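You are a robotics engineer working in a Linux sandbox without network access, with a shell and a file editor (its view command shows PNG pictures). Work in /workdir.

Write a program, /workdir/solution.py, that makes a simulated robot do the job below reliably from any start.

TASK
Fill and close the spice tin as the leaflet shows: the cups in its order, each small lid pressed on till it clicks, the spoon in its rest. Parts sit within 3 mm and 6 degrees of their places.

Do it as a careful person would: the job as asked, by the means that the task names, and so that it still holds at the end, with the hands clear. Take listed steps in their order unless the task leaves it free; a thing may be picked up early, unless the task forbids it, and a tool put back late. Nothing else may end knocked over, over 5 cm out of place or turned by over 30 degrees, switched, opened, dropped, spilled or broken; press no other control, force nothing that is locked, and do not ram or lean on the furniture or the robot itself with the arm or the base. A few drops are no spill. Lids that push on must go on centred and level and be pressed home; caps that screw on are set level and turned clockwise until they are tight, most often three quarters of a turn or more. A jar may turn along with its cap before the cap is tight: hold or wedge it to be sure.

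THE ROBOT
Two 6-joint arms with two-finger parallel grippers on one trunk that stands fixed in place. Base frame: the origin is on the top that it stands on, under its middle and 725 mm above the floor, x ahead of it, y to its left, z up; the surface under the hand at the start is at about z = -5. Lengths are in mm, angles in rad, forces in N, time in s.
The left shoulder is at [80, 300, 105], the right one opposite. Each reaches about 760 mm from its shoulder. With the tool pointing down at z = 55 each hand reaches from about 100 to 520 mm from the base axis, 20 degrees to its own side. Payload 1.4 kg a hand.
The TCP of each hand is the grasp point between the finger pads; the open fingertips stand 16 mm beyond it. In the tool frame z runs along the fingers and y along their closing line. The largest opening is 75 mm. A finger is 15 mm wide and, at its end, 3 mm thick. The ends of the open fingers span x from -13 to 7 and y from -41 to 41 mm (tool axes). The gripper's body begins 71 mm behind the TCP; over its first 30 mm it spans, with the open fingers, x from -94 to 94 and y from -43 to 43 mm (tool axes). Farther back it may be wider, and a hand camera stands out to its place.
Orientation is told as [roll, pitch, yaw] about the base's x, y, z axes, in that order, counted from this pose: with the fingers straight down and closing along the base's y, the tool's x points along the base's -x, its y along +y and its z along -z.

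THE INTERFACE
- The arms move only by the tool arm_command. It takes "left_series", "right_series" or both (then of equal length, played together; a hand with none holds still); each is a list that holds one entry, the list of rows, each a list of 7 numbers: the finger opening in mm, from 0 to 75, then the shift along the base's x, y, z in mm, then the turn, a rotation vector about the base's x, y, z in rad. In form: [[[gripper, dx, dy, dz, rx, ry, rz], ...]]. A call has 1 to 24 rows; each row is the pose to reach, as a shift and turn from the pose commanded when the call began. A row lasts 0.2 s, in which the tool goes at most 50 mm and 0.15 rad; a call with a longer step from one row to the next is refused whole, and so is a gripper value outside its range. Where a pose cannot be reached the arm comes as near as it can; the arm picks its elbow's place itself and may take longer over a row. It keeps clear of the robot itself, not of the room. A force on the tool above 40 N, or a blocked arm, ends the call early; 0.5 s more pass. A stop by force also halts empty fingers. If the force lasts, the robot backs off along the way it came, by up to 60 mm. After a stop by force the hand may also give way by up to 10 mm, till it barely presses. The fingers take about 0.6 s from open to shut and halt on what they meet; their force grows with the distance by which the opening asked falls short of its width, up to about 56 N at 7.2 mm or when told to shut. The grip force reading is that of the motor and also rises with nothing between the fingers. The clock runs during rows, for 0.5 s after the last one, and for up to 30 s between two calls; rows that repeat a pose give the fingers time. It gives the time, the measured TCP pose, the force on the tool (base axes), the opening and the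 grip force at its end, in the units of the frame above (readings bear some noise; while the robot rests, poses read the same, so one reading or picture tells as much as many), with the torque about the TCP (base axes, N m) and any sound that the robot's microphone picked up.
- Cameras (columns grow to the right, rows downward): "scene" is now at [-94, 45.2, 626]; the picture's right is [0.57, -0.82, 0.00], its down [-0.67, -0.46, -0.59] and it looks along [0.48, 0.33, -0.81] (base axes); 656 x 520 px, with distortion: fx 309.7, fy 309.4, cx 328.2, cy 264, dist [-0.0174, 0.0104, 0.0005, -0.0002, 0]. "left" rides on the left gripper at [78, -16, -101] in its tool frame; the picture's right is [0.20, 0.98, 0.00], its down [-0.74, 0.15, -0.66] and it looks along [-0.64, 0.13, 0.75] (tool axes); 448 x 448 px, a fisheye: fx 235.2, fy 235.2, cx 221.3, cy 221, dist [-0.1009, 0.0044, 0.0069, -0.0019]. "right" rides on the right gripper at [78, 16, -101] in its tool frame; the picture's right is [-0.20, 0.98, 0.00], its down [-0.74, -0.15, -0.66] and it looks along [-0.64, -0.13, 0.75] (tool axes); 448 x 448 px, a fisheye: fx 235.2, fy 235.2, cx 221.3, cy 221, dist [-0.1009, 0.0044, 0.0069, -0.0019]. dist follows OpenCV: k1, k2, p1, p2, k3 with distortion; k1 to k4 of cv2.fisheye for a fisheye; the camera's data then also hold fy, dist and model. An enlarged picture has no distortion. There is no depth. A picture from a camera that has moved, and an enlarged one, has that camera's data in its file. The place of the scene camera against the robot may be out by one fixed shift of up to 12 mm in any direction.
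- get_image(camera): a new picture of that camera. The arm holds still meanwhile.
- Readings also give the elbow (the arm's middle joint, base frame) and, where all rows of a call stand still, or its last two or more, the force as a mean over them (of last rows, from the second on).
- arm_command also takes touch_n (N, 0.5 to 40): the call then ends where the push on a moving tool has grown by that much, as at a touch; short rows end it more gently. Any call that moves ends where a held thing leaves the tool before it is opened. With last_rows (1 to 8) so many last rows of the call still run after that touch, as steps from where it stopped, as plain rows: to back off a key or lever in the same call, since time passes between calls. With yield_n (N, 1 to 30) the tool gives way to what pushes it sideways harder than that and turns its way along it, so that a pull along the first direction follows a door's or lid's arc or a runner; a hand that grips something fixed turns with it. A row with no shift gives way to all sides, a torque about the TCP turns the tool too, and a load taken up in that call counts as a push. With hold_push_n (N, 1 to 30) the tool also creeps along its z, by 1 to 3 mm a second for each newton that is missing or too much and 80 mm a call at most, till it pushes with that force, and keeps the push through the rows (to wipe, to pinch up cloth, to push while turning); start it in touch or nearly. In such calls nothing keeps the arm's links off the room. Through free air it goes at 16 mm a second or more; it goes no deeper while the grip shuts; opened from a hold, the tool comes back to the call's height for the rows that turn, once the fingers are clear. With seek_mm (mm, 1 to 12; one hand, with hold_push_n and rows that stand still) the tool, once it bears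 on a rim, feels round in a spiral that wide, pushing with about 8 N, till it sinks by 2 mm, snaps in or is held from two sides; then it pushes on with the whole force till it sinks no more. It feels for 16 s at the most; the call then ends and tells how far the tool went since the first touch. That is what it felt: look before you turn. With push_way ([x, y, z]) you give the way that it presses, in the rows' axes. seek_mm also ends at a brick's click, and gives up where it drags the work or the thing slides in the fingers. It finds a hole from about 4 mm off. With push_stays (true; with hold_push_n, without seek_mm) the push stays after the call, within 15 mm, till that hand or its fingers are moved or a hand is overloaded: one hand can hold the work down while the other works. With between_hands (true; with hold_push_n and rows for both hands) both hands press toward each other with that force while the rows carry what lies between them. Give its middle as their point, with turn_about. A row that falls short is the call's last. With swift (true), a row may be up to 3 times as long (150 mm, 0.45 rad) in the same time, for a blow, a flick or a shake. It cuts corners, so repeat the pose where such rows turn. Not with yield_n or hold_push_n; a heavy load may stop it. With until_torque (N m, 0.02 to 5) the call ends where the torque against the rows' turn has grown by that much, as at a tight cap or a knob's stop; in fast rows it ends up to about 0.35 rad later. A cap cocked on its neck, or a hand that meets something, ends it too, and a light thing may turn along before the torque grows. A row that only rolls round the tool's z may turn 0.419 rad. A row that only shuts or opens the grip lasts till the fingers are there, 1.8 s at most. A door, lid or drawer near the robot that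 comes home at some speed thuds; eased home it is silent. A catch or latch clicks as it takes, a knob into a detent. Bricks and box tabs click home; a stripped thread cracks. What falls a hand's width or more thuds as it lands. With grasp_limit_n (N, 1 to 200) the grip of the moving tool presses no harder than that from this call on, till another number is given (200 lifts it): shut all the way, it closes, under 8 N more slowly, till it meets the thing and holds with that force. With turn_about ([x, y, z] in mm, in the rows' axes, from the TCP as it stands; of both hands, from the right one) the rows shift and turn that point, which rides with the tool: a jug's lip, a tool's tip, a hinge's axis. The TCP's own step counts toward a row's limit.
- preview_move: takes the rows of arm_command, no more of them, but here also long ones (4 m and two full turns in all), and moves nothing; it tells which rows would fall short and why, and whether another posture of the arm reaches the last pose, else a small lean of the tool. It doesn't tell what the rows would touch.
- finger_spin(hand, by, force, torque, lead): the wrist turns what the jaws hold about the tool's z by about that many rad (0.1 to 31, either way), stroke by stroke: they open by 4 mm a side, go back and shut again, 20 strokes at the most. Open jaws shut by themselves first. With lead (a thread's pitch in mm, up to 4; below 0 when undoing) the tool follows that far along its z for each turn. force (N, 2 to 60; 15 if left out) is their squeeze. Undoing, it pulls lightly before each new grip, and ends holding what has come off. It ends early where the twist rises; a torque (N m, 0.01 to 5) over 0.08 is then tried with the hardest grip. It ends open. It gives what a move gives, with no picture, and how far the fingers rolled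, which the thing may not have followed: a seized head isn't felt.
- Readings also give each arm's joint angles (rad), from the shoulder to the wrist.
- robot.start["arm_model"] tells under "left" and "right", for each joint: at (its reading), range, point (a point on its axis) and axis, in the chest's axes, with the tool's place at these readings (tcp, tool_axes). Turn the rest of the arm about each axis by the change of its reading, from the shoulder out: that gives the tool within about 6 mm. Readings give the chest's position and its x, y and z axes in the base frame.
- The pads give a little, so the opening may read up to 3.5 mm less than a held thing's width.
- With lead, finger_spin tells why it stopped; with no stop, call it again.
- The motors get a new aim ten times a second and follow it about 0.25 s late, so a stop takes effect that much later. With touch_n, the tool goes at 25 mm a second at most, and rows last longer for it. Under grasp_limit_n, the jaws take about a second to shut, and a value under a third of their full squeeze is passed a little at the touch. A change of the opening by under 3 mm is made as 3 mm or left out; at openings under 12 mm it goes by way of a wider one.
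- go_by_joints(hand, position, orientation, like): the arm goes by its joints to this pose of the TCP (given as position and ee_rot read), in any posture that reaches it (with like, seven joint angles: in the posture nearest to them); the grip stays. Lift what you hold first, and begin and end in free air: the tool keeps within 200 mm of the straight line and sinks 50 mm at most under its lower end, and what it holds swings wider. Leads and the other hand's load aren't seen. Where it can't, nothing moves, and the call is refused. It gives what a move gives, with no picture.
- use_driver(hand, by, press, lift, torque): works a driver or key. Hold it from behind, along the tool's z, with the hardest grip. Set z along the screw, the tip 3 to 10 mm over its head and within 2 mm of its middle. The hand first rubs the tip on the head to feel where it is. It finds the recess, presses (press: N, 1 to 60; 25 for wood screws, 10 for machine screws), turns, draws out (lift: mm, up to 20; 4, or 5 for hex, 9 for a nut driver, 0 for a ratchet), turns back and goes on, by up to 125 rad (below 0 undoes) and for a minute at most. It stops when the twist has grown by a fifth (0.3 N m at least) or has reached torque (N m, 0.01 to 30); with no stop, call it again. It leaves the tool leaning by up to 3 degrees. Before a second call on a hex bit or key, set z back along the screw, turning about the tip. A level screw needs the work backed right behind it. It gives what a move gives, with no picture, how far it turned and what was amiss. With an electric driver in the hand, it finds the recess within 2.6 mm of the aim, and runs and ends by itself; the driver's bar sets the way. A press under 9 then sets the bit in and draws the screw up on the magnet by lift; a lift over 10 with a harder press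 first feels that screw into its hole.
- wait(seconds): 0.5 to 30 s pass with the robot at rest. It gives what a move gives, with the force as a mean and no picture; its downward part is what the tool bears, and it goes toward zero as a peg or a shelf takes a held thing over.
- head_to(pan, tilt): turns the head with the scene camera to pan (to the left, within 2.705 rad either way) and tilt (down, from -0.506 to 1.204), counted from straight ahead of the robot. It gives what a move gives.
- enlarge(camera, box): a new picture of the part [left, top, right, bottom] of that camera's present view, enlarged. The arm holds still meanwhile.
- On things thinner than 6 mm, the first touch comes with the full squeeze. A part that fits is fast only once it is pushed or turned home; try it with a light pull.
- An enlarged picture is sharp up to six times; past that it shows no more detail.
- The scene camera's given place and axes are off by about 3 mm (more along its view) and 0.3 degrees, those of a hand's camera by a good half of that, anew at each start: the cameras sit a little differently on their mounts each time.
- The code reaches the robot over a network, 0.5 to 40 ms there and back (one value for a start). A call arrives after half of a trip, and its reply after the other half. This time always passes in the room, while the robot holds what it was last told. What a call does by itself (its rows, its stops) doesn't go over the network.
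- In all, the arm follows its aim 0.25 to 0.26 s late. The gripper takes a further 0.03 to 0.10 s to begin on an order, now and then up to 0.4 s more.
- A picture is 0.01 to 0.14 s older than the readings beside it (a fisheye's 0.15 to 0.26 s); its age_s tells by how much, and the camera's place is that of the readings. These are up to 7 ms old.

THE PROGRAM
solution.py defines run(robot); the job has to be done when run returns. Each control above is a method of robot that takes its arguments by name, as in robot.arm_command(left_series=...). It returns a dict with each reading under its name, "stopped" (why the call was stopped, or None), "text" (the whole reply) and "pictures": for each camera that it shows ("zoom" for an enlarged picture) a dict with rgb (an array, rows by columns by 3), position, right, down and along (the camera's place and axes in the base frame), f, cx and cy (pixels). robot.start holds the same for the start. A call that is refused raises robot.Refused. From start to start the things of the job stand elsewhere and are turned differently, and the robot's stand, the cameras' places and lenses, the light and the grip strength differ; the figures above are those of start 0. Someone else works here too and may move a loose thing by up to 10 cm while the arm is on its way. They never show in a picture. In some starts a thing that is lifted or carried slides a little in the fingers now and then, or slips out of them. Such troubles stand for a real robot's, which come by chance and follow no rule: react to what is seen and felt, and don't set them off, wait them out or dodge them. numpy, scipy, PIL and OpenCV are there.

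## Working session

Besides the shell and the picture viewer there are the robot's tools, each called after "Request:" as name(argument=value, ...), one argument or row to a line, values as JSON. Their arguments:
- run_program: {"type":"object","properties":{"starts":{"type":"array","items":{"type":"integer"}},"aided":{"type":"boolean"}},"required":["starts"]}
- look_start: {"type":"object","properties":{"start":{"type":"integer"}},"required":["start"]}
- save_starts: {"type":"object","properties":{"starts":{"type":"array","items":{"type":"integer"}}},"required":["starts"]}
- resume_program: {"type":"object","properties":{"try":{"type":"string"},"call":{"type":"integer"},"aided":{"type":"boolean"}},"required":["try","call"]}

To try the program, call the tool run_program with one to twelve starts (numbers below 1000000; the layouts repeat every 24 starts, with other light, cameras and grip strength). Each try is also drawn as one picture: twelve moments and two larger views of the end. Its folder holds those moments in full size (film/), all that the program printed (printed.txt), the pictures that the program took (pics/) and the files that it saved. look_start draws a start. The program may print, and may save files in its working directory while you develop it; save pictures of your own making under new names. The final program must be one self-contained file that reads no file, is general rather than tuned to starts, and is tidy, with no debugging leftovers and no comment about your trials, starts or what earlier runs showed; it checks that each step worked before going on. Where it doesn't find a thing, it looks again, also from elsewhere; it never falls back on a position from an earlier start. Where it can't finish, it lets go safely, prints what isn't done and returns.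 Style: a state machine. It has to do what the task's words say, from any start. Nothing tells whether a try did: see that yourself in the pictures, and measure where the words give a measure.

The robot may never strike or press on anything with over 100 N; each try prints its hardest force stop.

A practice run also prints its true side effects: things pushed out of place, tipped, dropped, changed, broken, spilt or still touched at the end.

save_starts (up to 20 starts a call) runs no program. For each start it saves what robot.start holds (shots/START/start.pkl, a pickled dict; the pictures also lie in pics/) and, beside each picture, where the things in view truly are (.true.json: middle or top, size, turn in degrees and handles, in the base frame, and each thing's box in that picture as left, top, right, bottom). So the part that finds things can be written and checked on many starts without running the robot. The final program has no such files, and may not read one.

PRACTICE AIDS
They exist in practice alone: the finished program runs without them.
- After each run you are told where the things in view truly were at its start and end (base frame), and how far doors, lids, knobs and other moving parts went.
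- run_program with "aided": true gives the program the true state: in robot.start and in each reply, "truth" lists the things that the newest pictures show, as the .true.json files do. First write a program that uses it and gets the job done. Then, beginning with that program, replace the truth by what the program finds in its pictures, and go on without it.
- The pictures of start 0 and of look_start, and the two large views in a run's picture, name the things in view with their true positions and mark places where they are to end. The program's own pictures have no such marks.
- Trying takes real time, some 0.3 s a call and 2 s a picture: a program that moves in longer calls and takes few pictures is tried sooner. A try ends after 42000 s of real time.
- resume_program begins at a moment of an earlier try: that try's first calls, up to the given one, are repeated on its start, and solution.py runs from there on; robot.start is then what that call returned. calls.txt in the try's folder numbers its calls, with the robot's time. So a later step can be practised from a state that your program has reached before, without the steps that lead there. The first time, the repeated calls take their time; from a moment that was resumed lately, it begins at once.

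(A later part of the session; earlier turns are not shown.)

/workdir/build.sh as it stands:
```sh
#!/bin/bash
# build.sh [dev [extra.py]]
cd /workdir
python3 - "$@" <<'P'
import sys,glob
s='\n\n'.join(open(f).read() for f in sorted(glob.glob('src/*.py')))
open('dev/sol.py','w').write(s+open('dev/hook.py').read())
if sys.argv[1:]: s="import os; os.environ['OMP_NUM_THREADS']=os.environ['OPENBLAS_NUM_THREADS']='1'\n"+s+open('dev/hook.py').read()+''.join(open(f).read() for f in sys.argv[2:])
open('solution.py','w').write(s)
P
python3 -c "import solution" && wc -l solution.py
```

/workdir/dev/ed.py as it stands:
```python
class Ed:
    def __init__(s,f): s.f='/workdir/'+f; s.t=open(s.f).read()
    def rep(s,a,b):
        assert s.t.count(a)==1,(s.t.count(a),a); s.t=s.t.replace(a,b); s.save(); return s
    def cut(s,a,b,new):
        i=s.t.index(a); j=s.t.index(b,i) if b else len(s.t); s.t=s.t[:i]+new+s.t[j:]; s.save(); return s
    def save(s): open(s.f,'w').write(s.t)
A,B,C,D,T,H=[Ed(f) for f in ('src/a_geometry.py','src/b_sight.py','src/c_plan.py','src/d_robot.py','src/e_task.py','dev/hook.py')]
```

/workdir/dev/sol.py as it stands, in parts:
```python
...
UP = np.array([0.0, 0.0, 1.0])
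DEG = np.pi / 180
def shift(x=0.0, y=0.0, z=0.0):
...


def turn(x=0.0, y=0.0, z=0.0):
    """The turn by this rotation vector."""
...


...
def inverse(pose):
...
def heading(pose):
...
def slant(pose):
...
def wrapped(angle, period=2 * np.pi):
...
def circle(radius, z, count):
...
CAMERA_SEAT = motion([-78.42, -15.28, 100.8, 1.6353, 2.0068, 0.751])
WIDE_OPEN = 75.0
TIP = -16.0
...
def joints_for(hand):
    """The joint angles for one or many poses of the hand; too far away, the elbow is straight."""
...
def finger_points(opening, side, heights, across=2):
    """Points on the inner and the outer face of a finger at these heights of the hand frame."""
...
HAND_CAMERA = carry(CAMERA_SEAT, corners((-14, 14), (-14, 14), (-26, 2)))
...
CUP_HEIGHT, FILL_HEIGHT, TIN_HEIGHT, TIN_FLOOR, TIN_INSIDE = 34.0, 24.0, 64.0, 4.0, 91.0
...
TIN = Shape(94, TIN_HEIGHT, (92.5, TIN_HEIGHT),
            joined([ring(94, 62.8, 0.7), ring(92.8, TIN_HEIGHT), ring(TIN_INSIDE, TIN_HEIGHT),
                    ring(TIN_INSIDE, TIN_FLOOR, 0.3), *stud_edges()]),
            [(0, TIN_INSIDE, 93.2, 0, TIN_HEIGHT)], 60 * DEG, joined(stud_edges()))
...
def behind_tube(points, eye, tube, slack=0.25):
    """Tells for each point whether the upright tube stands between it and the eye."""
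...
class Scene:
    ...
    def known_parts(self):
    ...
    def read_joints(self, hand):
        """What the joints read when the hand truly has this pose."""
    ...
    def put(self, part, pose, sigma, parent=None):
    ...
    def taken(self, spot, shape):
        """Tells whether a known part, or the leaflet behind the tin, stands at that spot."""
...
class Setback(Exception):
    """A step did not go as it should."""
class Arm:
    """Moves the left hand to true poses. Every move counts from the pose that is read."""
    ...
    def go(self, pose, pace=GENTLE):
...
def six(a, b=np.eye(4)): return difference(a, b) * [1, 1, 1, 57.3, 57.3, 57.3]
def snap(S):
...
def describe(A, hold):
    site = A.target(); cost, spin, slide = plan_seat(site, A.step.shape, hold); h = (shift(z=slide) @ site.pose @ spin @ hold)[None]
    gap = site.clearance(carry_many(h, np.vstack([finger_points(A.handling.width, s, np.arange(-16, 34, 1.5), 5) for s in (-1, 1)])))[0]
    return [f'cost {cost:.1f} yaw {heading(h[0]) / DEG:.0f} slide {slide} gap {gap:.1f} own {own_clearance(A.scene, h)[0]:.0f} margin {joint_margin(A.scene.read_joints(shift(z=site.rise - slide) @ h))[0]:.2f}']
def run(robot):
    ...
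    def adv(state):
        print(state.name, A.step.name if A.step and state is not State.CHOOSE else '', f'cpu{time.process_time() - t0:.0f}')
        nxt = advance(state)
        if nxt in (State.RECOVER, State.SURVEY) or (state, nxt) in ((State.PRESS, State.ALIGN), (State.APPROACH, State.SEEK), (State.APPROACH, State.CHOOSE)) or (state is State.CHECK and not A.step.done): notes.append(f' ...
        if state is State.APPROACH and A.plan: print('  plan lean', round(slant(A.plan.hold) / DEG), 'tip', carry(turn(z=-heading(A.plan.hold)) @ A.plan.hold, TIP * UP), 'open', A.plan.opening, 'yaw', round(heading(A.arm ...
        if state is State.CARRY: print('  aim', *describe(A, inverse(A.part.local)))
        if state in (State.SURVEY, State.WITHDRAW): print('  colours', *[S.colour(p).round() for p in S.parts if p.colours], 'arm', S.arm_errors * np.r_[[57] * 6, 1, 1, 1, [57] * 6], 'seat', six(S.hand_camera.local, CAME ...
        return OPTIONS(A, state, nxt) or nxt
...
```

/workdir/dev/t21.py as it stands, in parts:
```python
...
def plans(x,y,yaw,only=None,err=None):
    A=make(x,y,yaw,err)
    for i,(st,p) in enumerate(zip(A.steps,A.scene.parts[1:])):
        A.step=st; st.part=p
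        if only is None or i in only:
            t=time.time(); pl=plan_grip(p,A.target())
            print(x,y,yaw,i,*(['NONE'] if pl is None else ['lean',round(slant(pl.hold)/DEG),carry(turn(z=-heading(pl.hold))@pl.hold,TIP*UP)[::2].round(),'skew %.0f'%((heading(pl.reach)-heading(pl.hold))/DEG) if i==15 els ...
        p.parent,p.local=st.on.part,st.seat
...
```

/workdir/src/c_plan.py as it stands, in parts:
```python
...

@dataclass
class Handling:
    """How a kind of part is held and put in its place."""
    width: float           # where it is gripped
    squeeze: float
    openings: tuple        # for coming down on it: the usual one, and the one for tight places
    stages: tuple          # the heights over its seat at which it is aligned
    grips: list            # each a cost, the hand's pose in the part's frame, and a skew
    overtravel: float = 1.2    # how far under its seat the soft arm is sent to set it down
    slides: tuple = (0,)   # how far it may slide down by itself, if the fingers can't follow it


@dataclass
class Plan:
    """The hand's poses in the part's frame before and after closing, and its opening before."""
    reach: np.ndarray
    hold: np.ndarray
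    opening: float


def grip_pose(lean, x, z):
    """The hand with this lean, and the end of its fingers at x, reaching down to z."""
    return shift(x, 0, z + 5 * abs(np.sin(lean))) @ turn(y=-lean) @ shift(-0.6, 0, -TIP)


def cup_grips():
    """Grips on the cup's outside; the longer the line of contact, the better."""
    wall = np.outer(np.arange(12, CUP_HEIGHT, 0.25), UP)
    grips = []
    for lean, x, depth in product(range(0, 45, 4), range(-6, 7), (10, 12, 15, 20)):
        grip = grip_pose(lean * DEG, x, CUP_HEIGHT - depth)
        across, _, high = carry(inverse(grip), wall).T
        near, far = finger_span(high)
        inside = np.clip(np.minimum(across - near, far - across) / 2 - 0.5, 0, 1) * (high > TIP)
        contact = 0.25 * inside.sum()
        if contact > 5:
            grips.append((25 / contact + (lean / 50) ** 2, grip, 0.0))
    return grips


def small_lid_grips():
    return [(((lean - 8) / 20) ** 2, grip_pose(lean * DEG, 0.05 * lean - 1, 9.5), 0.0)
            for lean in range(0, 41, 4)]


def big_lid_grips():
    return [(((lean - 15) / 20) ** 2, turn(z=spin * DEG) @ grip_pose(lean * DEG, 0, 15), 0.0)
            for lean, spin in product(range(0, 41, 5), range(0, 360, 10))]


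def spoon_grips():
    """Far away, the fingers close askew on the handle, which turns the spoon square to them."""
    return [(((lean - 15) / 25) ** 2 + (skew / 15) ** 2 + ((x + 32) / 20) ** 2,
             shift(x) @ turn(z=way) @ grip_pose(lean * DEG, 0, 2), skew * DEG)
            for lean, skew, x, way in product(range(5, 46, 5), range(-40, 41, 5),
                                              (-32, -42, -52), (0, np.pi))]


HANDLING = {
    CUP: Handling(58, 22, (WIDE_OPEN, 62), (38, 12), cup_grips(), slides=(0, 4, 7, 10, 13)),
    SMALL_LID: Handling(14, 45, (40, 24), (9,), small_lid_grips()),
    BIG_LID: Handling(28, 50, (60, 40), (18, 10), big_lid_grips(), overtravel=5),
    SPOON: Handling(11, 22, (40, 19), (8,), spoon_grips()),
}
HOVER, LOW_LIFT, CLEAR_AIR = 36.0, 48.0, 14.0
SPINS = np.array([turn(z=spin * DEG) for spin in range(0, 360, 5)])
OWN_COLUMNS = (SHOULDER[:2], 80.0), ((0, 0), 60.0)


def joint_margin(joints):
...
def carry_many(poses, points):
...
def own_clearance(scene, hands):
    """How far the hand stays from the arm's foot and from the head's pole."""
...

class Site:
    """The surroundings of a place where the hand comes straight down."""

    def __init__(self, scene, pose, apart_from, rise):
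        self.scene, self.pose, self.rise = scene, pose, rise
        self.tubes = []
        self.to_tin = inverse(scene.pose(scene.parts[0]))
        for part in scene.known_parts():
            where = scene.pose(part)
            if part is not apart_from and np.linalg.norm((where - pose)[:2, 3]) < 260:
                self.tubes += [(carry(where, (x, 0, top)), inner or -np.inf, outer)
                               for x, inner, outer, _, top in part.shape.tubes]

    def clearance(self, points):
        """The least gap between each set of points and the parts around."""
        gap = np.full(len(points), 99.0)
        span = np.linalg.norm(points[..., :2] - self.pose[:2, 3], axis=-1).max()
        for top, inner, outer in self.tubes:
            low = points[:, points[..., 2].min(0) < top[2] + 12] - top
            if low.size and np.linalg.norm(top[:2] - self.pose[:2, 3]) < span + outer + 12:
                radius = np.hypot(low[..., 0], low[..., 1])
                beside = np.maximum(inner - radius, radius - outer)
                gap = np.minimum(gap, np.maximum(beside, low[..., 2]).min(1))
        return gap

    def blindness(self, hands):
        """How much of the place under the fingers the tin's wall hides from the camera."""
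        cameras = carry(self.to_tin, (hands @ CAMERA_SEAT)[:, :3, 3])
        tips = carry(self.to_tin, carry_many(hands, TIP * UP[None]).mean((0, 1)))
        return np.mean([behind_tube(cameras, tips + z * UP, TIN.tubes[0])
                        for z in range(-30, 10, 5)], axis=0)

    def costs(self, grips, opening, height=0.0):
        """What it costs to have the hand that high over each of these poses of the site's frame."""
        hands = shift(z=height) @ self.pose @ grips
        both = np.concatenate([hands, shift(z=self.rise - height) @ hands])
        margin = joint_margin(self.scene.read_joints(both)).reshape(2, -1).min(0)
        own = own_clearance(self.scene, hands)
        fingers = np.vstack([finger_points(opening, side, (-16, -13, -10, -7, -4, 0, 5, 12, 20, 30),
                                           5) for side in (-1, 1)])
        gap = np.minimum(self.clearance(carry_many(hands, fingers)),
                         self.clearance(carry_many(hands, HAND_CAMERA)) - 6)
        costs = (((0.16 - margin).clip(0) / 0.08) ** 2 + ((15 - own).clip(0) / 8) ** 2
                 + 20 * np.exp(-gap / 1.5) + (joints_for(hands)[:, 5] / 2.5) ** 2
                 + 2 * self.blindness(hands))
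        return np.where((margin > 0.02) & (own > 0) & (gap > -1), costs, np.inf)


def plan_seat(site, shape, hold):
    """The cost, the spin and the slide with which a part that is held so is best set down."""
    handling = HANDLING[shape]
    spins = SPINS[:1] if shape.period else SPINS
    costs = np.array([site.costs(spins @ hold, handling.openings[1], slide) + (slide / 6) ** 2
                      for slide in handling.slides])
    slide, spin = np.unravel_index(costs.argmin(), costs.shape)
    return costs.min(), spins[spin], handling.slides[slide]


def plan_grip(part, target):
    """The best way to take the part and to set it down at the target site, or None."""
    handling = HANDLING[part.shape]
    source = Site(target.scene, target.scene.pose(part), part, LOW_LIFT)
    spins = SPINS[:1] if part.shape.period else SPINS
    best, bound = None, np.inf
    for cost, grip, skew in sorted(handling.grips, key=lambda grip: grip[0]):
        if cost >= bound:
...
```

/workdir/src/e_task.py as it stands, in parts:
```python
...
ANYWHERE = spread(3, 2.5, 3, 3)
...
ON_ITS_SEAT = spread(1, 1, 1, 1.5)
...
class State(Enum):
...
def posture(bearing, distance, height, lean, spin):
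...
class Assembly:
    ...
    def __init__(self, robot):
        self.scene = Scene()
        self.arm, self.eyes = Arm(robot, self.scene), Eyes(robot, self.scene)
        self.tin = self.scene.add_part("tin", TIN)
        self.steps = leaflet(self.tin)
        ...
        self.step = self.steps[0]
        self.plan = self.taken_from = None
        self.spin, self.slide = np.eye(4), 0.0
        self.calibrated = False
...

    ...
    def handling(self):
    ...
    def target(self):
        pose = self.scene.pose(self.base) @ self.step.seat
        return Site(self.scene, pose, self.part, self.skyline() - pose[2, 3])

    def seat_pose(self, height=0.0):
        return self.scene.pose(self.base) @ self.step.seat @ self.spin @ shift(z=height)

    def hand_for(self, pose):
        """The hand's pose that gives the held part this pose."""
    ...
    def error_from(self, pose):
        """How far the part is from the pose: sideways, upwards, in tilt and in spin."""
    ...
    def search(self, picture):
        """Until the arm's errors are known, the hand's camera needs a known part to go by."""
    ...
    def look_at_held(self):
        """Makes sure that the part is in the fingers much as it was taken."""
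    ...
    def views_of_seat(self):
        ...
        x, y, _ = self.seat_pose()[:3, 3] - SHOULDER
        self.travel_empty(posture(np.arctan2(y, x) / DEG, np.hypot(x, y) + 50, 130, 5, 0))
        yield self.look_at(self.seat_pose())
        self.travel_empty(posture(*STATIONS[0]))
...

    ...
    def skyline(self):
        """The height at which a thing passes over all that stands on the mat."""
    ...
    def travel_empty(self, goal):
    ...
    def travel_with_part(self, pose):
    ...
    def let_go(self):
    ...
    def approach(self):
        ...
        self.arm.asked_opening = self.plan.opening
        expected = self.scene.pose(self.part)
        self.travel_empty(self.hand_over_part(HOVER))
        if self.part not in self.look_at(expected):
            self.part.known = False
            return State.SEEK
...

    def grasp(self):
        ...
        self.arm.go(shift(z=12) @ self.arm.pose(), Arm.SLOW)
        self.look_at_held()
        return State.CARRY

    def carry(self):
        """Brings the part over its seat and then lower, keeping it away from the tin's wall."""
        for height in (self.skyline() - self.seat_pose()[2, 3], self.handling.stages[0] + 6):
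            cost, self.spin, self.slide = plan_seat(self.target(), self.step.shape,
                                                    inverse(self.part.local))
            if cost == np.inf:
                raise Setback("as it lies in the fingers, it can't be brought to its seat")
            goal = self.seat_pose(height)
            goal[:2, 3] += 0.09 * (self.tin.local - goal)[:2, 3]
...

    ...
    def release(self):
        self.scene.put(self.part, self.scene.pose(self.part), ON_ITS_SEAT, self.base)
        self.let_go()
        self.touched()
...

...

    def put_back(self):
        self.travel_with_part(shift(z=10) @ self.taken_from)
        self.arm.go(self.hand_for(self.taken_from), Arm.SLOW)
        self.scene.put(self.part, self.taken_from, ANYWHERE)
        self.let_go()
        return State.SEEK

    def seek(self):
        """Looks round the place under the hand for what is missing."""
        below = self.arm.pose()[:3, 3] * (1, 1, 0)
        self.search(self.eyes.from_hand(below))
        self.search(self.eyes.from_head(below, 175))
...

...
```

```bash
cd /workdir/dev; python3 - <<'P'
from ed import *
C.cut("@dataclass\nclass Handling","def grip_pose",'''@dataclass
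class Grip:
    """The hand's poses in the part's frame before and after closing, and its opening before."""
    cost: float
    reach: np.ndarray
    hold: np.ndarray
    opening: float = WIDE_OPEN


@dataclass
class Handling:
    """How a kind of part is held and put in its place."""
    width: float               # where it is gripped
    squeeze: float
    openings: tuple            # for coming down on it: the usual one, and the one for tight places
    stages: tuple              # the heights over its seat at which it is aligned
    grips: list
    overtravel: float = 1.2    # how far under its seat the soft arm is sent to set it down
    slides: tuple = (0,)       # how far it may slide down by itself where the fingers can't follow


''')
C.rep("grips.append((25 / contact + (lean / 50) ** 2, grip, 0.0))","grips.append(Grip(25 / contact + (lean / 50) ** 2, pose, pose))")
C.rep("        grip = grip_pose(lean * DEG, x, CUP_HEIGHT - depth)","        pose = grip_pose(lean * DEG, x, CUP_HEIGHT - depth)").rep("carry(inverse(grip), wall)","carry(inverse(pose), wall)")
C.cut("def small_lid_grips","HANDLING = {",'''def small_lid_grips():
    grips = []
    for lean in range(0, 41, 4):
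        pose = grip_pose(lean * DEG, 0.05 * lean - 1, 9.5)
        grips.append(Grip(((lean - 8) / 20) ** 2, pose, pose))
    return grips


def big_lid_grips():
    grips = []
    for lean, spin in product(range(0, 41, 5), range(0, 360, 10)):
        pose = turn(z=spin * DEG) @ grip_pose(lean * DEG, 0, 15)
        grips.append(Grip(((lean - 15) / 20) ** 2, pose, pose))
    return grips


def spoon_grips():
    """Far away, the fingers close askew on the handle, which turns the spoon square to them."""
    grips = []
    for lean, skew, x, way in product(range(0, 46, 5), range(-40, 41, 10), (-32, -42, -52),
                                      (0, 180)):
        reach, hold = (shift(x) @ turn(z=spin * DEG) @ grip_pose(lean * DEG, 0, 2)
                       for spin in (way + skew, way))
        cost = ((lean - 12) / 25) ** 2 + (skew / 15) ** 2 + ((x + 32) / 20) ** 2
        grips.append(Grip(cost, reach, hold))
    return grips


''')
C.cut("class Site:","    def clearance",'''class Site:
    """The surroundings of a pose of a part, on which the hand comes straight down."""

    def __init__(self, scene, part, pose, rise=LOW_LIFT):
        self.scene, self.part, self.pose, self.rise = scene, part, pose, rise
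        self.handling = HANDLING[part.shape]
        self.spins = SPINS[:1] if part.shape.period else SPINS
        self.to_tin = inverse(scene.pose(scene.parts[0]))
        self.tubes = []
        for other in scene.known_parts():
            where = scene.pose(other)
            if other is not part and np.linalg.norm((where - pose)[:2, 3]) < 260:
                self.tubes += [(carry(where, (x, 0, top)), inner or -np.inf, outer)
                               for x, inner, outer, _, top in other.shape.tubes]

''')
C.cut("    def blindness",None,'''    def blindness(self, hands):
        """How much of the place under the fingers the tin's wall hides from the camera."""
        cameras = carry(self.to_tin, (hands @ CAMERA_SEAT)[:, :3, 3])
        tips = carry(self.to_tin, (hands @ shift(z=TIP))[:, :3, 3])
        return np.mean([behind_tube(tips + z * UP, cameras, TIN.tubes[0])
                        for z in range(-30, 10, 5)], axis=0)

    def costs(self, poses, opening, height=0.0):
        """The cost of the hand that high over these poses in the part's frame, by pose and spin."""
        hands = (shift(z=height) @ self.pose @ self.spins @ np.array(poses)[:, None])
        hands = hands.reshape(-1, 4, 4)
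        margin = np.minimum(*(joint_margin(self.scene.read_joints(shift(z=rise) @ hands))
                              for rise in (0, self.rise - height)))
        own = own_clearance(self.scene, hands)
        possible = (margin > 0.02) & (own > 0)
        costs = np.full(len(hands), np.inf)
        if possible.any():
            hands, margin, own = hands[possible], margin[possible], own[possible]
            fingers = np.vstack([finger_points(opening, side, FINGER_HEIGHTS, 5)
                                 for side in (-1, 1)])
            camera = carry_many(hands, HAND_CAMERA)
            gap = np.min([self.clearance(carry_many(hands, fingers)), self.clearance(camera) - 6,
                          camera[..., 2].min(1) - 6], axis=0)
            costs[possible] = (((0.16 - margin).clip(0) / 0.08) ** 2 + ((15 - own).clip(0) / 8) ** 2
                               + (joints_for(hands)[:, 5] / 2.5) ** 2 + 2 * self.blindness(hands)
                               + np.where(gap > -1, 20 * np.exp(-gap / 1.5), np.inf))
        return costs.reshape(len(poses), -1)

    def taking(self, reaches):
        """The cost of taking the part from here, by opening, pose and spin."""
        return np.array([self.costs(reaches, opening) + extra
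                         for extra, opening in enumerate(self.handling.openings)])

    def placing(self, holds):
        """The cost of setting the part down here, by slide, pose and spin."""
        return np.array([self.costs(holds, self.handling.openings[1], slide) + (slide / 6) ** 2
                         for slide in self.handling.slides])


def plan_grip(source, target):
    """The best grip for taking a part from one site to another, or None."""
    grips = sorted(source.handling.grips, key=lambda grip: grip.cost)
    best, bound, count = None, np.inf, 1500 // len(source.spins)
    for batch in (grips[first:first + count] for first in range(0, len(grips), count)):
        placing = target.placing([grip.hold for grip in batch]).min((0, 2))
        costs = (source.taking([grip.reach for grip in batch])
                 + (placing + [grip.cost for grip in batch])[:, None])
        if costs.min() < bound:
            opening, index, spin = np.unravel_index(costs.argmin(), costs.shape)
            grip, spin, bound = batch[index], source.spins[spin], costs.min()
            best = Grip(bound, spin @ grip.reach, spin @ grip.hold,
                        source.handling.openings[opening])
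    return best


def plan_route(source, target):
    """The grip for a part, and a stopover on the mat if it should be taken anew from there."""
    scene, part = source.scene, source.part
    best = plan_grip(source, target), None
    bound = best[0].cost - 6 if best[0] else np.inf
    if bound > 0 and (part.shape.period or bound == np.inf):
        spots = [scene.pose(scene.parts[0]) @ shift(*spot) for spot in STOPOVERS]
        free = [spot for spot in spots
                if Site(scene, part, spot).clearance(carry(spot, circle(45, 0, 24))[None]) > 0]
        for spot, spin in product(free[:2], SPINS[::4] if part.shape.period else SPINS[:1]):
            stopover = Site(scene, part, spot @ spin)
            first, second = plan_grip(source, stopover), plan_grip(stopover, target)
            if first and second and second.cost + first.cost / 4 < bound:
                best, bound = (first, stopover), second.cost + first.cost / 4
    return best
''')
C.rep("OWN_COLUMNS =","FINGER_HEIGHTS = -16, -13, -10, -7, -4, 0, 4, 8, 12, 16, 20, 25, 30\nSTOPOVERS = (-50, 190), (-50, -190), (80, 180)\nOWN_COLUMNS =")
T.t=T.t.replace("self.plan","self.grip"); T.save()
T.rep("Site(self.scene, pose, self.part, self.skyline() - pose[2, 3])","Site(self.scene, self.part, pose, self.skyline() - pose[2, 3])")
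T.rep("""        self.grip = plan_grip(self.part, self.target())
        if self.grip is None:
""","""        expected = self.scene.pose(self.part)
        self.grip, self.stopover = plan_route(Site(self.scene, self.part, expected), self.target())
        if self.grip is None:
""").rep("""        expected = self.scene.pose(self.part)
        self.travel_empty""","        self.travel_empty")
T.rep("self.grip = self.taken_from = None","self.grip = self.stopover = self.taken_from = None")
T.rep("""        self.look_at_held()
        return State.CARRY
""","""        self.look_at_held()
        return State.PUT_BACK if self.stopover else State.CARRY
""")
T.rep("""            cost, self.spin, self.slide = plan_seat(self.target(), self.step.shape,
                                                    inverse(self.part.local))
            if cost == np.inf:
                raise Setback("as it lies in the fingers, it can't be brought to its seat")
""","""            self.spin, self.slide = self.aim(self.target())
""")
T.rep('''    def seat_pose(self, height=0.0):''','''    def aim(self, site):
        """The spin and the slide with which the part, as it is held, is best set down there."""
        costs = site.placing([inverse(self.part.local)])
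        if costs.min() == np.inf:
            raise Setback("as it lies in the fingers, it can't be brought to its place")
        slide, _, spin = np.unravel_index(costs.argmin(), costs.shape)
        return site.spins[spin], self.handling.slides[slide]

    def seat_pose(self, height=0.0):''')
T.cut("    def put_back(self):","    def seek",'''    def put_back(self):
        """Sets the part down on its stopover or, failing that, where it was taken."""
        stopover, self.stopover = self.stopover, None
        pose = stopover.pose @ self.aim(stopover)[0] if stopover else self.taken_from
        self.travel_with_part(shift(z=10) @ pose)
        self.arm.go(self.hand_for(pose), Arm.SLOW)
        self.scene.put(self.part, pose, ANYWHERE)
        self.let_go()
        return State.SEEK

''')
T.rep("""        self.scene.put(self.part, self.scene.pose(self.part), ON_ITS_SEAT, self.base)
""","""        sunk = shift(z=-self.error_from(self.seat_pose())[1]) @ self.scene.pose(self.part)
        self.scene.put(self.part, sunk, ON_ITS_SEAT, self.base)
""")
T.rep("""        self.travel_empty(posture(np.arctan2(y, x) / DEG, np.hypot(x, y) + 50, 130, 5, 0))
""","""        distance = np.hypot(x, y) + 40
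        self.travel_empty(posture(np.arctan2(y, x) / DEG, distance, 130, max(distance / 10 - 30, 3), 0))
""")
H.t=H.t.replace("A.plan","A.grip"); H.save()
H.rep("cost, spin, slide = plan_seat(site, A.step.shape, hold);","c = site.placing([hold]); cost = c.min(); i, _, j = np.unravel_index(c.argmin(), c.shape); spin, slide = site.spins[j], A.handling.slides[i];")
H.rep("if state is State.CARRY:","if state is State.CARRY and A.part.parent is S.hand:")
P
cd ..; ./build.sh dev; cd dev; python3 - <<'P'
s=open('t21.py').read()
s=s.replace("pl=plan_grip(p,A.target())","pl,so=plan_route(Site(A.scene,p,p.local),A.target())\n            if so:\n                print('   stopover',round(pl.cost,1),'lean',round(slant(pl.hold)/DEG),'skew %.0f'%(wrapped(heading(pl.reach)-heading(pl.hold))/DEG),six(so.pose)); p.local=so.pose; pl=plan_grip(so,A.target())")
s=s.replace("['lean',","['%.1f'%pl.cost,'lean',")
open('t21.py','w').write(s)
P
cat > t22.py <<'P'
from t21 import *
plans(268,364,-1,only=(5,))
plans(390,385,-14)
for L in ((268,364,-1),(250,290,-13),(286,302,-12),(375,360,-8),(390,385,0),(400,390,-14)): plans(*L,only=(14,15))
P
python3 t22.py
```

```text
1620 solution.py
268 364 -1 5 10.0 lean 4 [-1. 24.]  cost 7.3 yaw 44 slide 13 gap 3.1 own 12 margin 0.24 src 0.40 8s
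390 385 -14 0 1.5 lean 24 [ 2. 16.]  cost 0.0 yaw 16 slide 0 gap 38.3 own 113 margin 0.72 src 0.26 6s
390 385 -14 1 2.1 lean 28 [-3. 16.]  cost 0.3 yaw 76 slide 0 gap 8.2 own 220 margin 0.53 src 0.92 9s
390 385 -14 2 5.1 lean 44 [ 4. 25.]  cost 1.8 yaw -4 slide 4 gap 3.6 own 160 margin 1.05 src 0.40 6s
390 385 -14 3 4.7 lean 32 [ 1. 24.]  cost 1.9 yaw -59 slide 4 gap 3.7 own 228 margin 0.40 src 0.93 9s
390 385 -14 4 9.2 lean 16 [-3. 25.]  cost 5.9 yaw 76 slide 7 gap 3.2 own 182 margin 0.30 src 0.16 9s
390 385 -14 5 5.3 lean 0 [ 1. 24.]  cost 2.4 yaw -4 slide 7 gap 4.5 own 94 margin 0.23 src 0.14 12s
390 385 -14 6 12.0 lean 32 [ 2. 26.]  cost 8.8 yaw 111 slide 13 gap 2.6 own 188 margin 0.16 src 0.21 9s
390 385 -14 7 0.0 lean 8 [-1. 10.]  cost 0.0 yaw 16 slide 0 gap 13.7 own 135 margin 0.38 src 0.55 0s
390 385 -14 8 0.1 lean 8 [-1. 10.]  cost 0.1 yaw -14 slide 0 gap 13.5 own 179 margin 0.31 src 0.52 0s
390 385 -14 9 0.1 lean 12 [-1. 10.]  cost 0.0 yaw 16 slide 0 gap 10.1 own 188 margin 0.39 src 0.62 0s
390 385 -14 10 0.1 lean 8 [-1. 10.]  cost 0.1 yaw 46 slide 0 gap 13.5 own 215 margin 0.31 src 0.53 0s
390 385 -14 11 0.0 lean 8 [-1. 10.]  cost 0.0 yaw 1 slide 0 gap 12.2 own 110 margin 0.41 src 0.53 0s
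390 385 -14 12 0.1 lean 4 [-1. 10.]  cost 0.0 yaw 31 slide 0 gap 12.8 own 95 margin 0.35 src 0.48 0s
390 385 -14 13 0.0 lean 8 [-1. 10.]  cost 0.0 yaw 31 slide 0 gap 12.2 own 111 margin 0.41 src 0.53 0s
390 385 -14 14 0.1 lean 15 [-1. 16.]  cost 0.0 yaw -14 slide 0 gap 72.8 own 130 margin 0.48 src 0.49 0s
   stopover 12.2 lean 45 skew 40 [387.5 581.5   0.    0.    0.  -34. ]
390 385 -14 15 3.5 lean 0 [31.  2.] skew 0 cost 2.8 yaw 76 slide 0 gap 3.0 own 176 margin 0.21 src 0.28 5s
268 364 -1 14 0.1 lean 15 [-1. 16.]  cost 0.1 yaw -21 slide 0 gap 72.8 own 27 margin 0.43 src 0.57 0s
   stopover 1.7 lean 30 skew 10 [214.7 174.9   0.    0.    0.   39. ]
268 364 -1 15 3.4 lean 0 [31.  2.] skew 0 cost 2.8 yaw 89 slide 0 gap 3.0 own 46 margin 0.18 src 0.42 5s
250 290 -13 14 0.1 lean 15 [-1. 16.]  cost 0.1 yaw -53 slide 0 gap 72.8 own 32 margin 0.35 src 0.57 0s
250 290 -13 15 4.1 lean 0 [41.  2.] skew 0 cost 3.0 yaw 77 slide 0 gap 3.0 own 18 margin 0.13 src 0.14 0s
286 302 -12 14 0.1 lean 15 [-1. 16.]  cost 0.1 yaw -32 slide 0 gap 72.8 own 24 margin 0.45 src 0.53 0s
   stopover 0.8 lean 30 skew 0 [276.6 498.2   0.    0.    0.   48. ]
286 302 -12 15 3.4 lean 0 [-33.   2.] skew 0 cost 3.2 yaw -102 slide 0 gap 3.0 own 44 margin 0.14 src 0.44 5s
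375 360 -8 14 0.0 lean 15 [-1. 16.]  cost 0.0 yaw -8 slide 0 gap 72.8 own 104 margin 0.51 src 0.40 0s
   stopover 3.6 lean 45 skew 20 [351.9 555.1   0.    0.    0.   32. ]
375 360 -8 15 3.5 lean 0 [-33.   2.] skew 0 cost 3.2 yaw -98 slide 0 gap 3.0 own 127 margin 0.23 src 0.32 6s
390 385 0 14 0.0 lean 15 [-1. 16.]  cost 0.0 yaw -10 slide 0 gap 72.8 own 127 margin 0.49 src 0.22 0s
   stopover 2.6 lean 45 skew 10 [340. 575.   0.   0.   0.  40.]
390 385 0 15 3.4 lean 0 [-33.   2.] skew 0 cost 3.2 yaw -90 slide 0 gap 3.0 own 153 margin 0.23 src 0.31 6s
400 390 -14 14 0.1 lean 15 [-1. 16.]  cost 0.0 yaw -4 slide 0 gap 72.8 own 135 margin 0.49 src 0.46 0s
400 390 -14 15 NONE 5s
```

```bash
cd /workdir/dev; python3 - <<'P'
from ed import *
C.rep("range(-40, 41, 10), (-32, -42, -52),","range(-50, 51, 10), (-32, -44, -56),")
C.rep("Handling(11, 22, (40, 19)","Handling(11, 22, (60, 19)")
P
cd ..; ./build.sh dev
```

```text
1620 solution.py
```

Request:
run_program(
  starts=[1,33,28,35],
  aided=true,
)

```text
start 1: the program ran to its end; ended at 667 s after 530 calls; force stops 0; side effects: none; picture: runs/019_start1/film.png
truly, at the start (base frame, mm): round spice tin middle [316.0, 338.0, 39.0], turned -102.0 degrees; salt cup middle [294.0, 672.0, 24.0], turned -102.0 degrees; turmeric cup middle [276.0, 590.0, 24.0], turned -102.0 degrees; chilli cup middle [311.0, 754.0, 24.0], turned -102.0 degrees; mustard cup middle [258.0, 508.0, 24.0], turned -102.0 degrees; fennel cup middle [378.0, 654.0, 24.0], turned -102.0 degrees; cumin cup middle [342.0, 489.0, 24.0], turned -102.0 degrees; rock salt cup middle [360.0, 571.0, 24.0], turned -102.0 degrees; big tin lid middle [357.0, 22.0, 23.0], turned -102.0 degrees; spice spoon middle [412.0, 732.0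, 12.0], turned -12.0 degrees; small cup lid middle [189.0, 212.0, 17.0], turned -102.0 degrees; small cup lid middle [258.0, 198.0, 17.0], turned -102.0 degrees; small cup lid middle [172.0, 130.0, 17.0], turned -102.0 degrees; small cup lid middle [240.0, 115.0, 17.0], turned -102.0 degrees; small cup lid middle [154.0, 48.0, 17.0], turned -102.0 degrees; small cup lid middle [222.0, 33.0, 17.0], turned -102.0 degrees
truly, at the end (base frame, mm): round spice tin middle [316.0, 338.0, 39.0], turned -102.0 degrees; salt cup middle [316.0, 339.0, 28.0], turned -165.0 degrees; turmeric cup middle [361.0, 295.0, 28.0], turned 144.0 degrees; chilli cup middle [374.0, 356.0, 28.0], turned -159.0 degrees; mustard cup middle [328.0, 396.0, 28.0], turned -70.0 degrees; fennel cup middle [270.0, 378.0, 28.0], turned 166.0 degrees; rock salt cup middle [303.0, 280.0, 28.0], turned 179.0 degrees; big tin lid middle [317.0, 338.0, 81.0], turned -103.0 degrees; spice spoon middle [268.0, 350.0, 80.0], turned -103.0 degrees; small cup lid middle [328.0, 396.0, 50.0], turned -114.0 degrees; small cup lid middle [316.0, 339.0, 50.0], turned -64.0 degrees; small cup lid middle [374.0, 356.0, 50.0], turned -39.0 degrees; orange t-shirt middle [245.0, -257.0, 30.0], its own corners (two of the hem, then the upper outer ends) [[167.0, -244.0, -1.0], [239.0, -252.0, -1.0], [271.0, -364.0, -1.0], [209.0, -170.0, -1.0]], the middle of its top edge [321.0, -298.0, 3.0], 21% lying open; green work board middle [350.0, 331.0, 2.0], turned -102.0 degrees; napkin middle [285.0, 949.0, -2.0], its own corners [[185.0, 1112.0, -2.0], [123.0, 859.0, -2.0], [378.0, 793.0, -2.0], [440.0, 1045.0, -1.0]], 100% lying open
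undone [] [] cpu 120

start 33: the program ran to its end; ended at 641 s after 498 calls; force stops 0; side effects: none; picture: runs/019_start33/film.png
truly, at the start (base frame, mm): round spice tin middle [375.0, 360.0, 41.0], turned -98.0 degrees; salt cup middle [329.0, 691.0, 26.0], turned -98.0 degrees; turmeric cup middle [317.0, 608.0, 26.0], turned -98.0 degrees; chilli cup middle [341.0, 774.0, 26.0], turned -98.0 degrees; mustard cup middle [305.0, 525.0, 26.0], turned -98.0 degrees; fennel cup middle [414.0, 679.0, 26.0], turned -98.0 degrees; cumin cup middle [390.0, 513.0, 26.0], turned -98.0 degrees; rock salt cup middle [402.0, 596.0, 26.0], turned -98.0 degrees; big tin lid middle [438.0, 48.0, 25.0], turned -98.0 degrees; small cup lid middle [257.0, 226.0, 19.0], turned -98.0 degrees; small cup lid middle [327.0, 216.0, 19.0], turned -98.0 degrees; small cup lid middle [245.0, 143.0, 19.0], turned -98.0 degrees; small cup lid middle [315.0, 132.0, 19.0], turned -98.0 degrees; small cup lid middle [233.0, 59.0, 19.0], turned -98.0 degrees; small cup lid middle [303.0, 49.0, 19.0], turned -98.0 degrees; small cup lid middle [221.0, -24.0, 19.0], turned -98.0 degrees
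truly, at the end (base frame, mm): round spice tin middle [375.0, 360.0, 41.0], turned -98.0 degrees; salt cup middle [375.0, 360.0, 30.0], turned -142.0 degrees; turmeric cup middle [423.0, 323.0, 30.0], turned 159.0 degrees; mustard cup middle [384.0, 422.0, 30.0], turned -56.0 degrees; fennel cup middle [327.0, 397.0, 30.0], turned 178.0 degrees; cumin cup middle [320.0, 338.0, 30.0], turned 163.0 degrees; rock salt cup middle [366.0, 301.0, 30.0], turned 39.0 degrees; big tin lid middle [376.0, 360.0, 83.0], turned -98.0 degrees; spice spoon middle [322.0, 367.0, 82.0], turned -99.0 degrees; small cup lid middle [384.0, 422.0, 52.0], turned -96.0 degrees; small cup lid middle [375.0, 360.0, 52.0], turned -67.0 degrees; small cup lid middle [423.0, 323.0, 52.0], turned -86.0 degrees; small cup lid middle [431.0, 381.0, 52.0], turned -42.0 degrees; small cup lid middle [320.0, 338.0, 52.0], turned -57.0 degrees; small cup lid middle [366.0, 301.0, 52.0], turned -57.0 degrees; orange t-shirt middle [357.0, -241.0, 32.0], its own corners (two of the hem, then the upper outer ends) [[278.0, -235.0, 1.0], [350.0, -236.0, 1.0], [392.0, -345.0, 1.0], [313.0, -157.0, 1.0]], the middle of its top edge [437.0, -274.0, 5.0], 21% lying open
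undone [] [] cpu 112

start 28: the program ran to its end; ended at 648 s after 494 calls; force stops 0; side effects: none; picture: runs/019_start28/film.png
truly, at the start (base frame, mm): round spice tin middle [303.0, 321.0, 37.0], turned -100.0 degrees; salt cup middle [270.0, 654.0, 22.0], turned -100.0 degrees; turmeric cup middle [255.0, 571.0, 22.0], turned -100.0 degrees; chilli cup middle [285.0, 736.0, 22.0], turned -100.0 degrees; mustard cup middle [239.0, 488.0, 22.0], turned -100.0 degrees; fennel cup middle [355.0, 638.0, 22.0], turned -100.0 degrees; cumin cup middle [324.0, 473.0, 22.0], turned -100.0 degrees; rock salt cup middle [339.0, 555.0, 22.0], turned -100.0 degrees; big tin lid middle [354.0, 7.0, 21.0], turned -100.0 degrees; spice spoon middle [387.0, 717.0, 10.0], turned -10.0 degrees; small cup lid middle [181.0, 191.0, 15.0], turned -100.0 degrees; small cup lid middle [249.0, 178.0, 15.0], turned -100.0 degrees; small cup lid middle [165.0, 109.0, 15.0], turned -100.0 degrees; small cup lid middle [234.0, 96.0, 15.0], turned -100.0 degrees; small cup lid middle [150.0, 26.0, 15.0], turned -100.0 degrees; small cup lid middle [219.0, 13.0, 15.0], turned -100.0 degrees
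truly, at the end (base frame, mm): round spice tin middle [303.0, 321.0, 37.0], turned -100.0 degrees; salt cup middle [303.0, 322.0, 26.0], turned -166.0 degrees; turmeric cup middle [349.0, 282.0, 26.0], turned 151.0 degrees; chilli cup middle [361.0, 341.0, 26.0], turned -168.0 degrees; mustard cup middle [313.0, 381.0, 26.0], turned -76.0 degrees; fennel cup middle [258.0, 360.0, 26.0], turned 170.0 degrees; cumin cup middle [248.0, 300.0, 26.0], turned -115.0 degrees; rock salt cup middle [293.0, 262.0, 26.0], turned -155.0 degrees; big tin lid middle [303.0, 321.0, 79.0], turned -100.0 degrees; spice spoon middle [253.0, 328.0, 78.0], turned -100.0 degrees; small cup lid middle [303.0, 322.0, 48.0], turned -70.0 degrees; orange t-shirt middle [250.0, -257.0, 27.0], its own corners (two of the hem, then the upper outer ends) [[172.0, -247.0, -3.0], [244.0, -252.0, -3.0], [280.0, -363.0, -3.0], [211.0, -171.0, -3.0]], the middle of its top edge [328.0, -295.0, 1.0], 21% lying open; green work board middle [338.0, 315.0, 0.0], turned -100.0 degrees; napkin middle [249.0, 949.0, -4.0], its own corners [[144.0, 1109.0, -4.0], [91.0, 854.0, -4.0], [347.0, 797.0, -4.0], [401.0, 1051.0, -3.0]], 100% lying open
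undone [] ['APPROACH>SEE@128'] cpu 125

start 35: the simulator could not run this start; take another
```

```bash
cd /workdir; grep -m1 "^\[{" runs/019_start28/texts.txt | cut -c1-400; ls runs/019_start28; cat > dev/ev.py <<'P'
import sys,re,glob,numpy as np
B=dict(salt=None,mustard=90,chilli=30,turmeric=-30,rock=-90,cumin=-150,fennel=150)
for d in sorted(sum([glob.glob(f'/workdir/runs/{a}*') for a in sys.argv[1:]],[])):
    try: L=open(d+'/out.txt').read().split('\n')
    except Exception: continue
    print('==',d.split('/')[-1],L[-2][:60])
    st='';snap=[];mx={};chk=[];sl=[];ev=[];gaps=[];inh=[];views=0;prev=None;miss=0
    for l in L:
        if not l: continue
        if l[0]!=' ':
            if ' cpu' in l: st=l.split()[0]; name=l.split(' cpu')[0]; first=True
            else: ev.append(f'@{n} '+l[:110])
            continue
        m=re.match(r'  #(\d+)',l)
        if m: n=int(m.group(1))
        m=re.search(r' F \[(.*?)\]',l)
        if m:
            F=eval(m.group(1))
            if np.linalg.norm(F)>mx.get(st,(0,0))[0]: mx[st]=(np.linalg.norm(F),n)
            if 'snap' in l: snap.append(round(F[2]))
            elif 'heard' in l: ev.append(f'@{n} '+l[l.index('heard'):])
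        miss+='MISS' in l
        m=re.search(r'seat\[(.*?)\]',l)
        if m and st=='CHECK':
            v=np.array(m.group(1).split(),float); chk.append(('' if first else '*')+'%.1f/%.1f/%.0f'%(np.hypot(*v[:2]),v[2],max(np.hypot(*v[3:5]),abs(v[5])))); first=False
        m=re.search(r'hand\[(.*?)\]',l)
        if m and 'seat[' in l:
            v=np.array(m.group(1).split(),float)
            if prev is not None and st!='GRASP' and np.abs(v-prev)[:5].max()>1.2: ev.append(f'@{n} slid {name} {(v-prev).round(1)}')
            prev=v
        m=re.search(r'slide (\d+) gap (\S+)',l)
        if m and float(m.group(2))<6: gaps.append(m.group(1)+':'+m.group(2))
    print(' snap',snap,'maxF',{k[:5]:'%.0f@%d'%v for k,v in mx.items() if v[0]>12}, 'miss',miss); print(' check',*chk); print(' slide:gap',*gaps)
    for e in ev[:-1]: print('  ',e)
    T={}
    for l in open(d+'/texts.txt'):
        if l.startswith('[{'):
            for t in eval(l): T[t['name'].split()[0]]=t
    if T:
        c=lambda k:complex(*T[k]['centre'][:2]); yaw=lambda k:[v for q,v in T[k].items() if 'turn' in q or 'yaw' in q][0]; u=np.exp(1j*np.radians(yaw('round')+90))
        print(' true',*['%.1f'%abs(c(k)-c('round')-(0 if b is None else 60*u*np.exp(1j*np.radians(b)))) for k,b in B.items()],'big %.1f %d'%(abs(c('big')-c('round')),yaw('big')-yaw('round')),'spoon',np.round((c('spice')-c('big'))/np.exp(1j*np.radians(yaw('big')+90))+52,1),yaw('spice')-yaw('big'))
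P
python3 dev/ev.py 018 019
```

```text
[{'name': 'round spice tin', 'centre': [303.0, 321.0, 37.0], 'size': [188.0, 188.0, 64.0], 'yaw': -100.0, 'tilt': 0, 'foot_top_z': [5.0, 69.0]}, {'name': 'salt cup', 'centre': [270.0, 654.0, 22.0], 'size': [58.0, 58.0, 34.0], 'yaw': -100.0, 'tilt': 0, 'foot_top_z': [5.0, 39.0]}, {'name': 'turmeric cup', 'centre': [255.0, 571.0, 22.0], 'size': [58.0, 58.0, 34.0], 'yaw': -100.0, 'tilt': 0, 'foot_top
calls.txt
film
film.png
obs
out.txt
pics
printed.txt
solution.py
texts.txt
== 018_start24 The tin is filled and closed.
 snap [12, 14, 12, 18, 12, 17, 12] maxF {'SET_D': '14@460', 'PRESS': '18@337'} miss 0
 check 0.3/1.1/0 0.8/0.6/0 0.5/1.6/0 0.9/1.5/0 0.3/1.8/0 1.3/1.8/1 0.6/1.7/1 0.1/0.3/0 0.3/-0.2/0 0.2/-0.0/0 1.2/-0.4/0 0.7/0.2/1 0.1/0.0/0 0.1/0.1/0 0.2/-0.2/0 0.5/-0.1/0
 slide:gap 4:4.9 4:3.2 4:3.0 13:2.6 10:4.5 0:2.3
 true 0.0 0.0 2.0 1.2 2.2 0.5 0.4 big 1.0 0 spoon (-0+0.1j) -1.0
== 018_start9 Not done: spoon
 snap [13, 16, 14, 9, 14, 14, 8] maxF {'PRESS': '16@332'} miss 1
 check 0.9/0.8/0 0.2/0.5/0 1.9/3.9/1 0.9/2.4/2 0.9/1.3/0 2.4/4.6/1 *1.2/2.1/1 1.5/3.3/1 *0.6/1.6/1 6.1/6.4/3 *3.0/2.4/5 *2.5/1.7/4 2.0/3.6/1 *0.8/1.3/1 0.7/1.0/2 0.7/-0.8/0 0.6/-0.7/0 1.8/0.4/0 0.4/-0.2/0 1.3/-0.0/0 0.1/0.3/0 1.3/-0.3/0
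 slide:gap 7:4.6 4:4.0 7:3.5 7:4.1 13:3.8 7:2.8
   @125 CHECK, chilli cup: a move ended early: out of reach
   @250 CHECK, fennel cup: it is not on its seat
   @261 slid CARRY fennel cup [ 0.  -0.2  0.9  0.8 -1.3 -0.2]
   @291 slid CARRY lid of the salt cup [ 0.4 -0.1 -0.6  0.6  1.3 -0.2]
   @536 APPROACH, spoon: no grip reaches both it and its seat
   @549 APPROACH, spoon: no grip reaches both it and its seat
   @562 APPROACH, spoon: no grip reaches both it and its seat
   @575 APPROACH, spoon: no grip reaches both it and its seat
   @588 APPROACH, spoon: no grip reaches both it and its seat
   @601 APPROACH, spoon: no grip reaches both it and its seat
   @614 APPROACH, spoon: no grip reaches both it and its seat
 true 2.0 0.9 1.5 2.1 0.8 0.8 1.3 big 1.4 0 spoon (64.8+404.7j) 90.0
== 019_start1 The tin is filled and closed.
 snap [10, 14, 9, 11, 11, 11, 15] maxF {'PRESS': '15@443'} miss 0
 check 0.2/0.8/0 0.4/0.3/0 0.1/0.6/1 0.5/0.7/0 0.7/0.5/0 0.6/0.3/0 0.4/0.5/0 1.1/-0.1/0 0.5/-0.2/0 0.4/-0.1/0 1.2/-0.1/0 0.7/0.1/0 0.2/0.2/0 1.5/-0.1/0 1.0/-0.2/0 0.6/0.3/0
 slide:gap 4:4.1 4:4.7 7:3.9 7:3.6 13:4.0 0:2.9
 true 1.0 0.8 1.1 2.9 0.9 1.8 1.4 big 1.0 -1 spoon (1.6+0.7j) 0.0
== 019_start28 The tin is filled and closed.
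 snap [9, 17, 15, 14, 14, 17, 20] maxF {'SET_D': '16@488', 'PRESS': '20@411'} miss 1
 check 0.9/0.8/0 0.4/0.3/0 0.8/0.5/0 0.6/0.6/0 0.5/0.6/0 0.5/0.4/0 0.7/0.6/0 0.2/0.1/0 1.1/-0.4/0 0.6/-0.1/0 0.4/-0.1/0 0.4/-0.1/0 1.3/0.2/0 0.5/-0.2/0 0.4/-0.1/0 1.3/0.5/2
 slide:gap 4:4.0 4:4.7 7:4.5 10:2.7 10:3.9 0:0.3
   @91 slid CARRY chilli cup [ 0.3  0.  -0.9  0.  -1.3  0. ]
   @285 slid CARRY lid of the chilli cup [ 0.5  0.1 -0.2 -0.4  1.6  0.1]
   @374 slid CARRY lid of the cumin cup [-0.5 -0.2  0.2  0.1 -1.3  0. ]
   @483 slid CARRY spoon [-0.4  0.1  0.5 -1.2  0.4  0.1]
 true 1.0 1.0 1.7 0.4 0.4 1.5 1.1 big 0.0 0 spoon (1.5-1.8j) 0.0
== 019_start33 The tin is filled and closed.
 snap [14, 16, 11, 15, 14, 19, 15] maxF {'PRESS': '19@397'} miss 0
 check 0.4/0.7/0 1.3/0.5/0 0.2/0.7/0 0.8/0.6/0 0.4/0.5/0 0.5/0.3/0 0.6/0.3/0 0.2/0.0/0 0.4/-0.2/0 0.3/-0.0/0 1.0/-0.2/0 0.2/-0.0/0 0.1/0.2/0 0.4/-0.0/0 0.3/-0.2/0 2.5/0.6/1
 slide:gap 4:4.7 4:4.6 4:4.0 7:3.7 13:5.5 0:1.9
 true 0.0 2.7 1.5 0.7 0.8 0.8 0.7 big 1.0 0 spoon (-2.4-0.6j) -1.0
```

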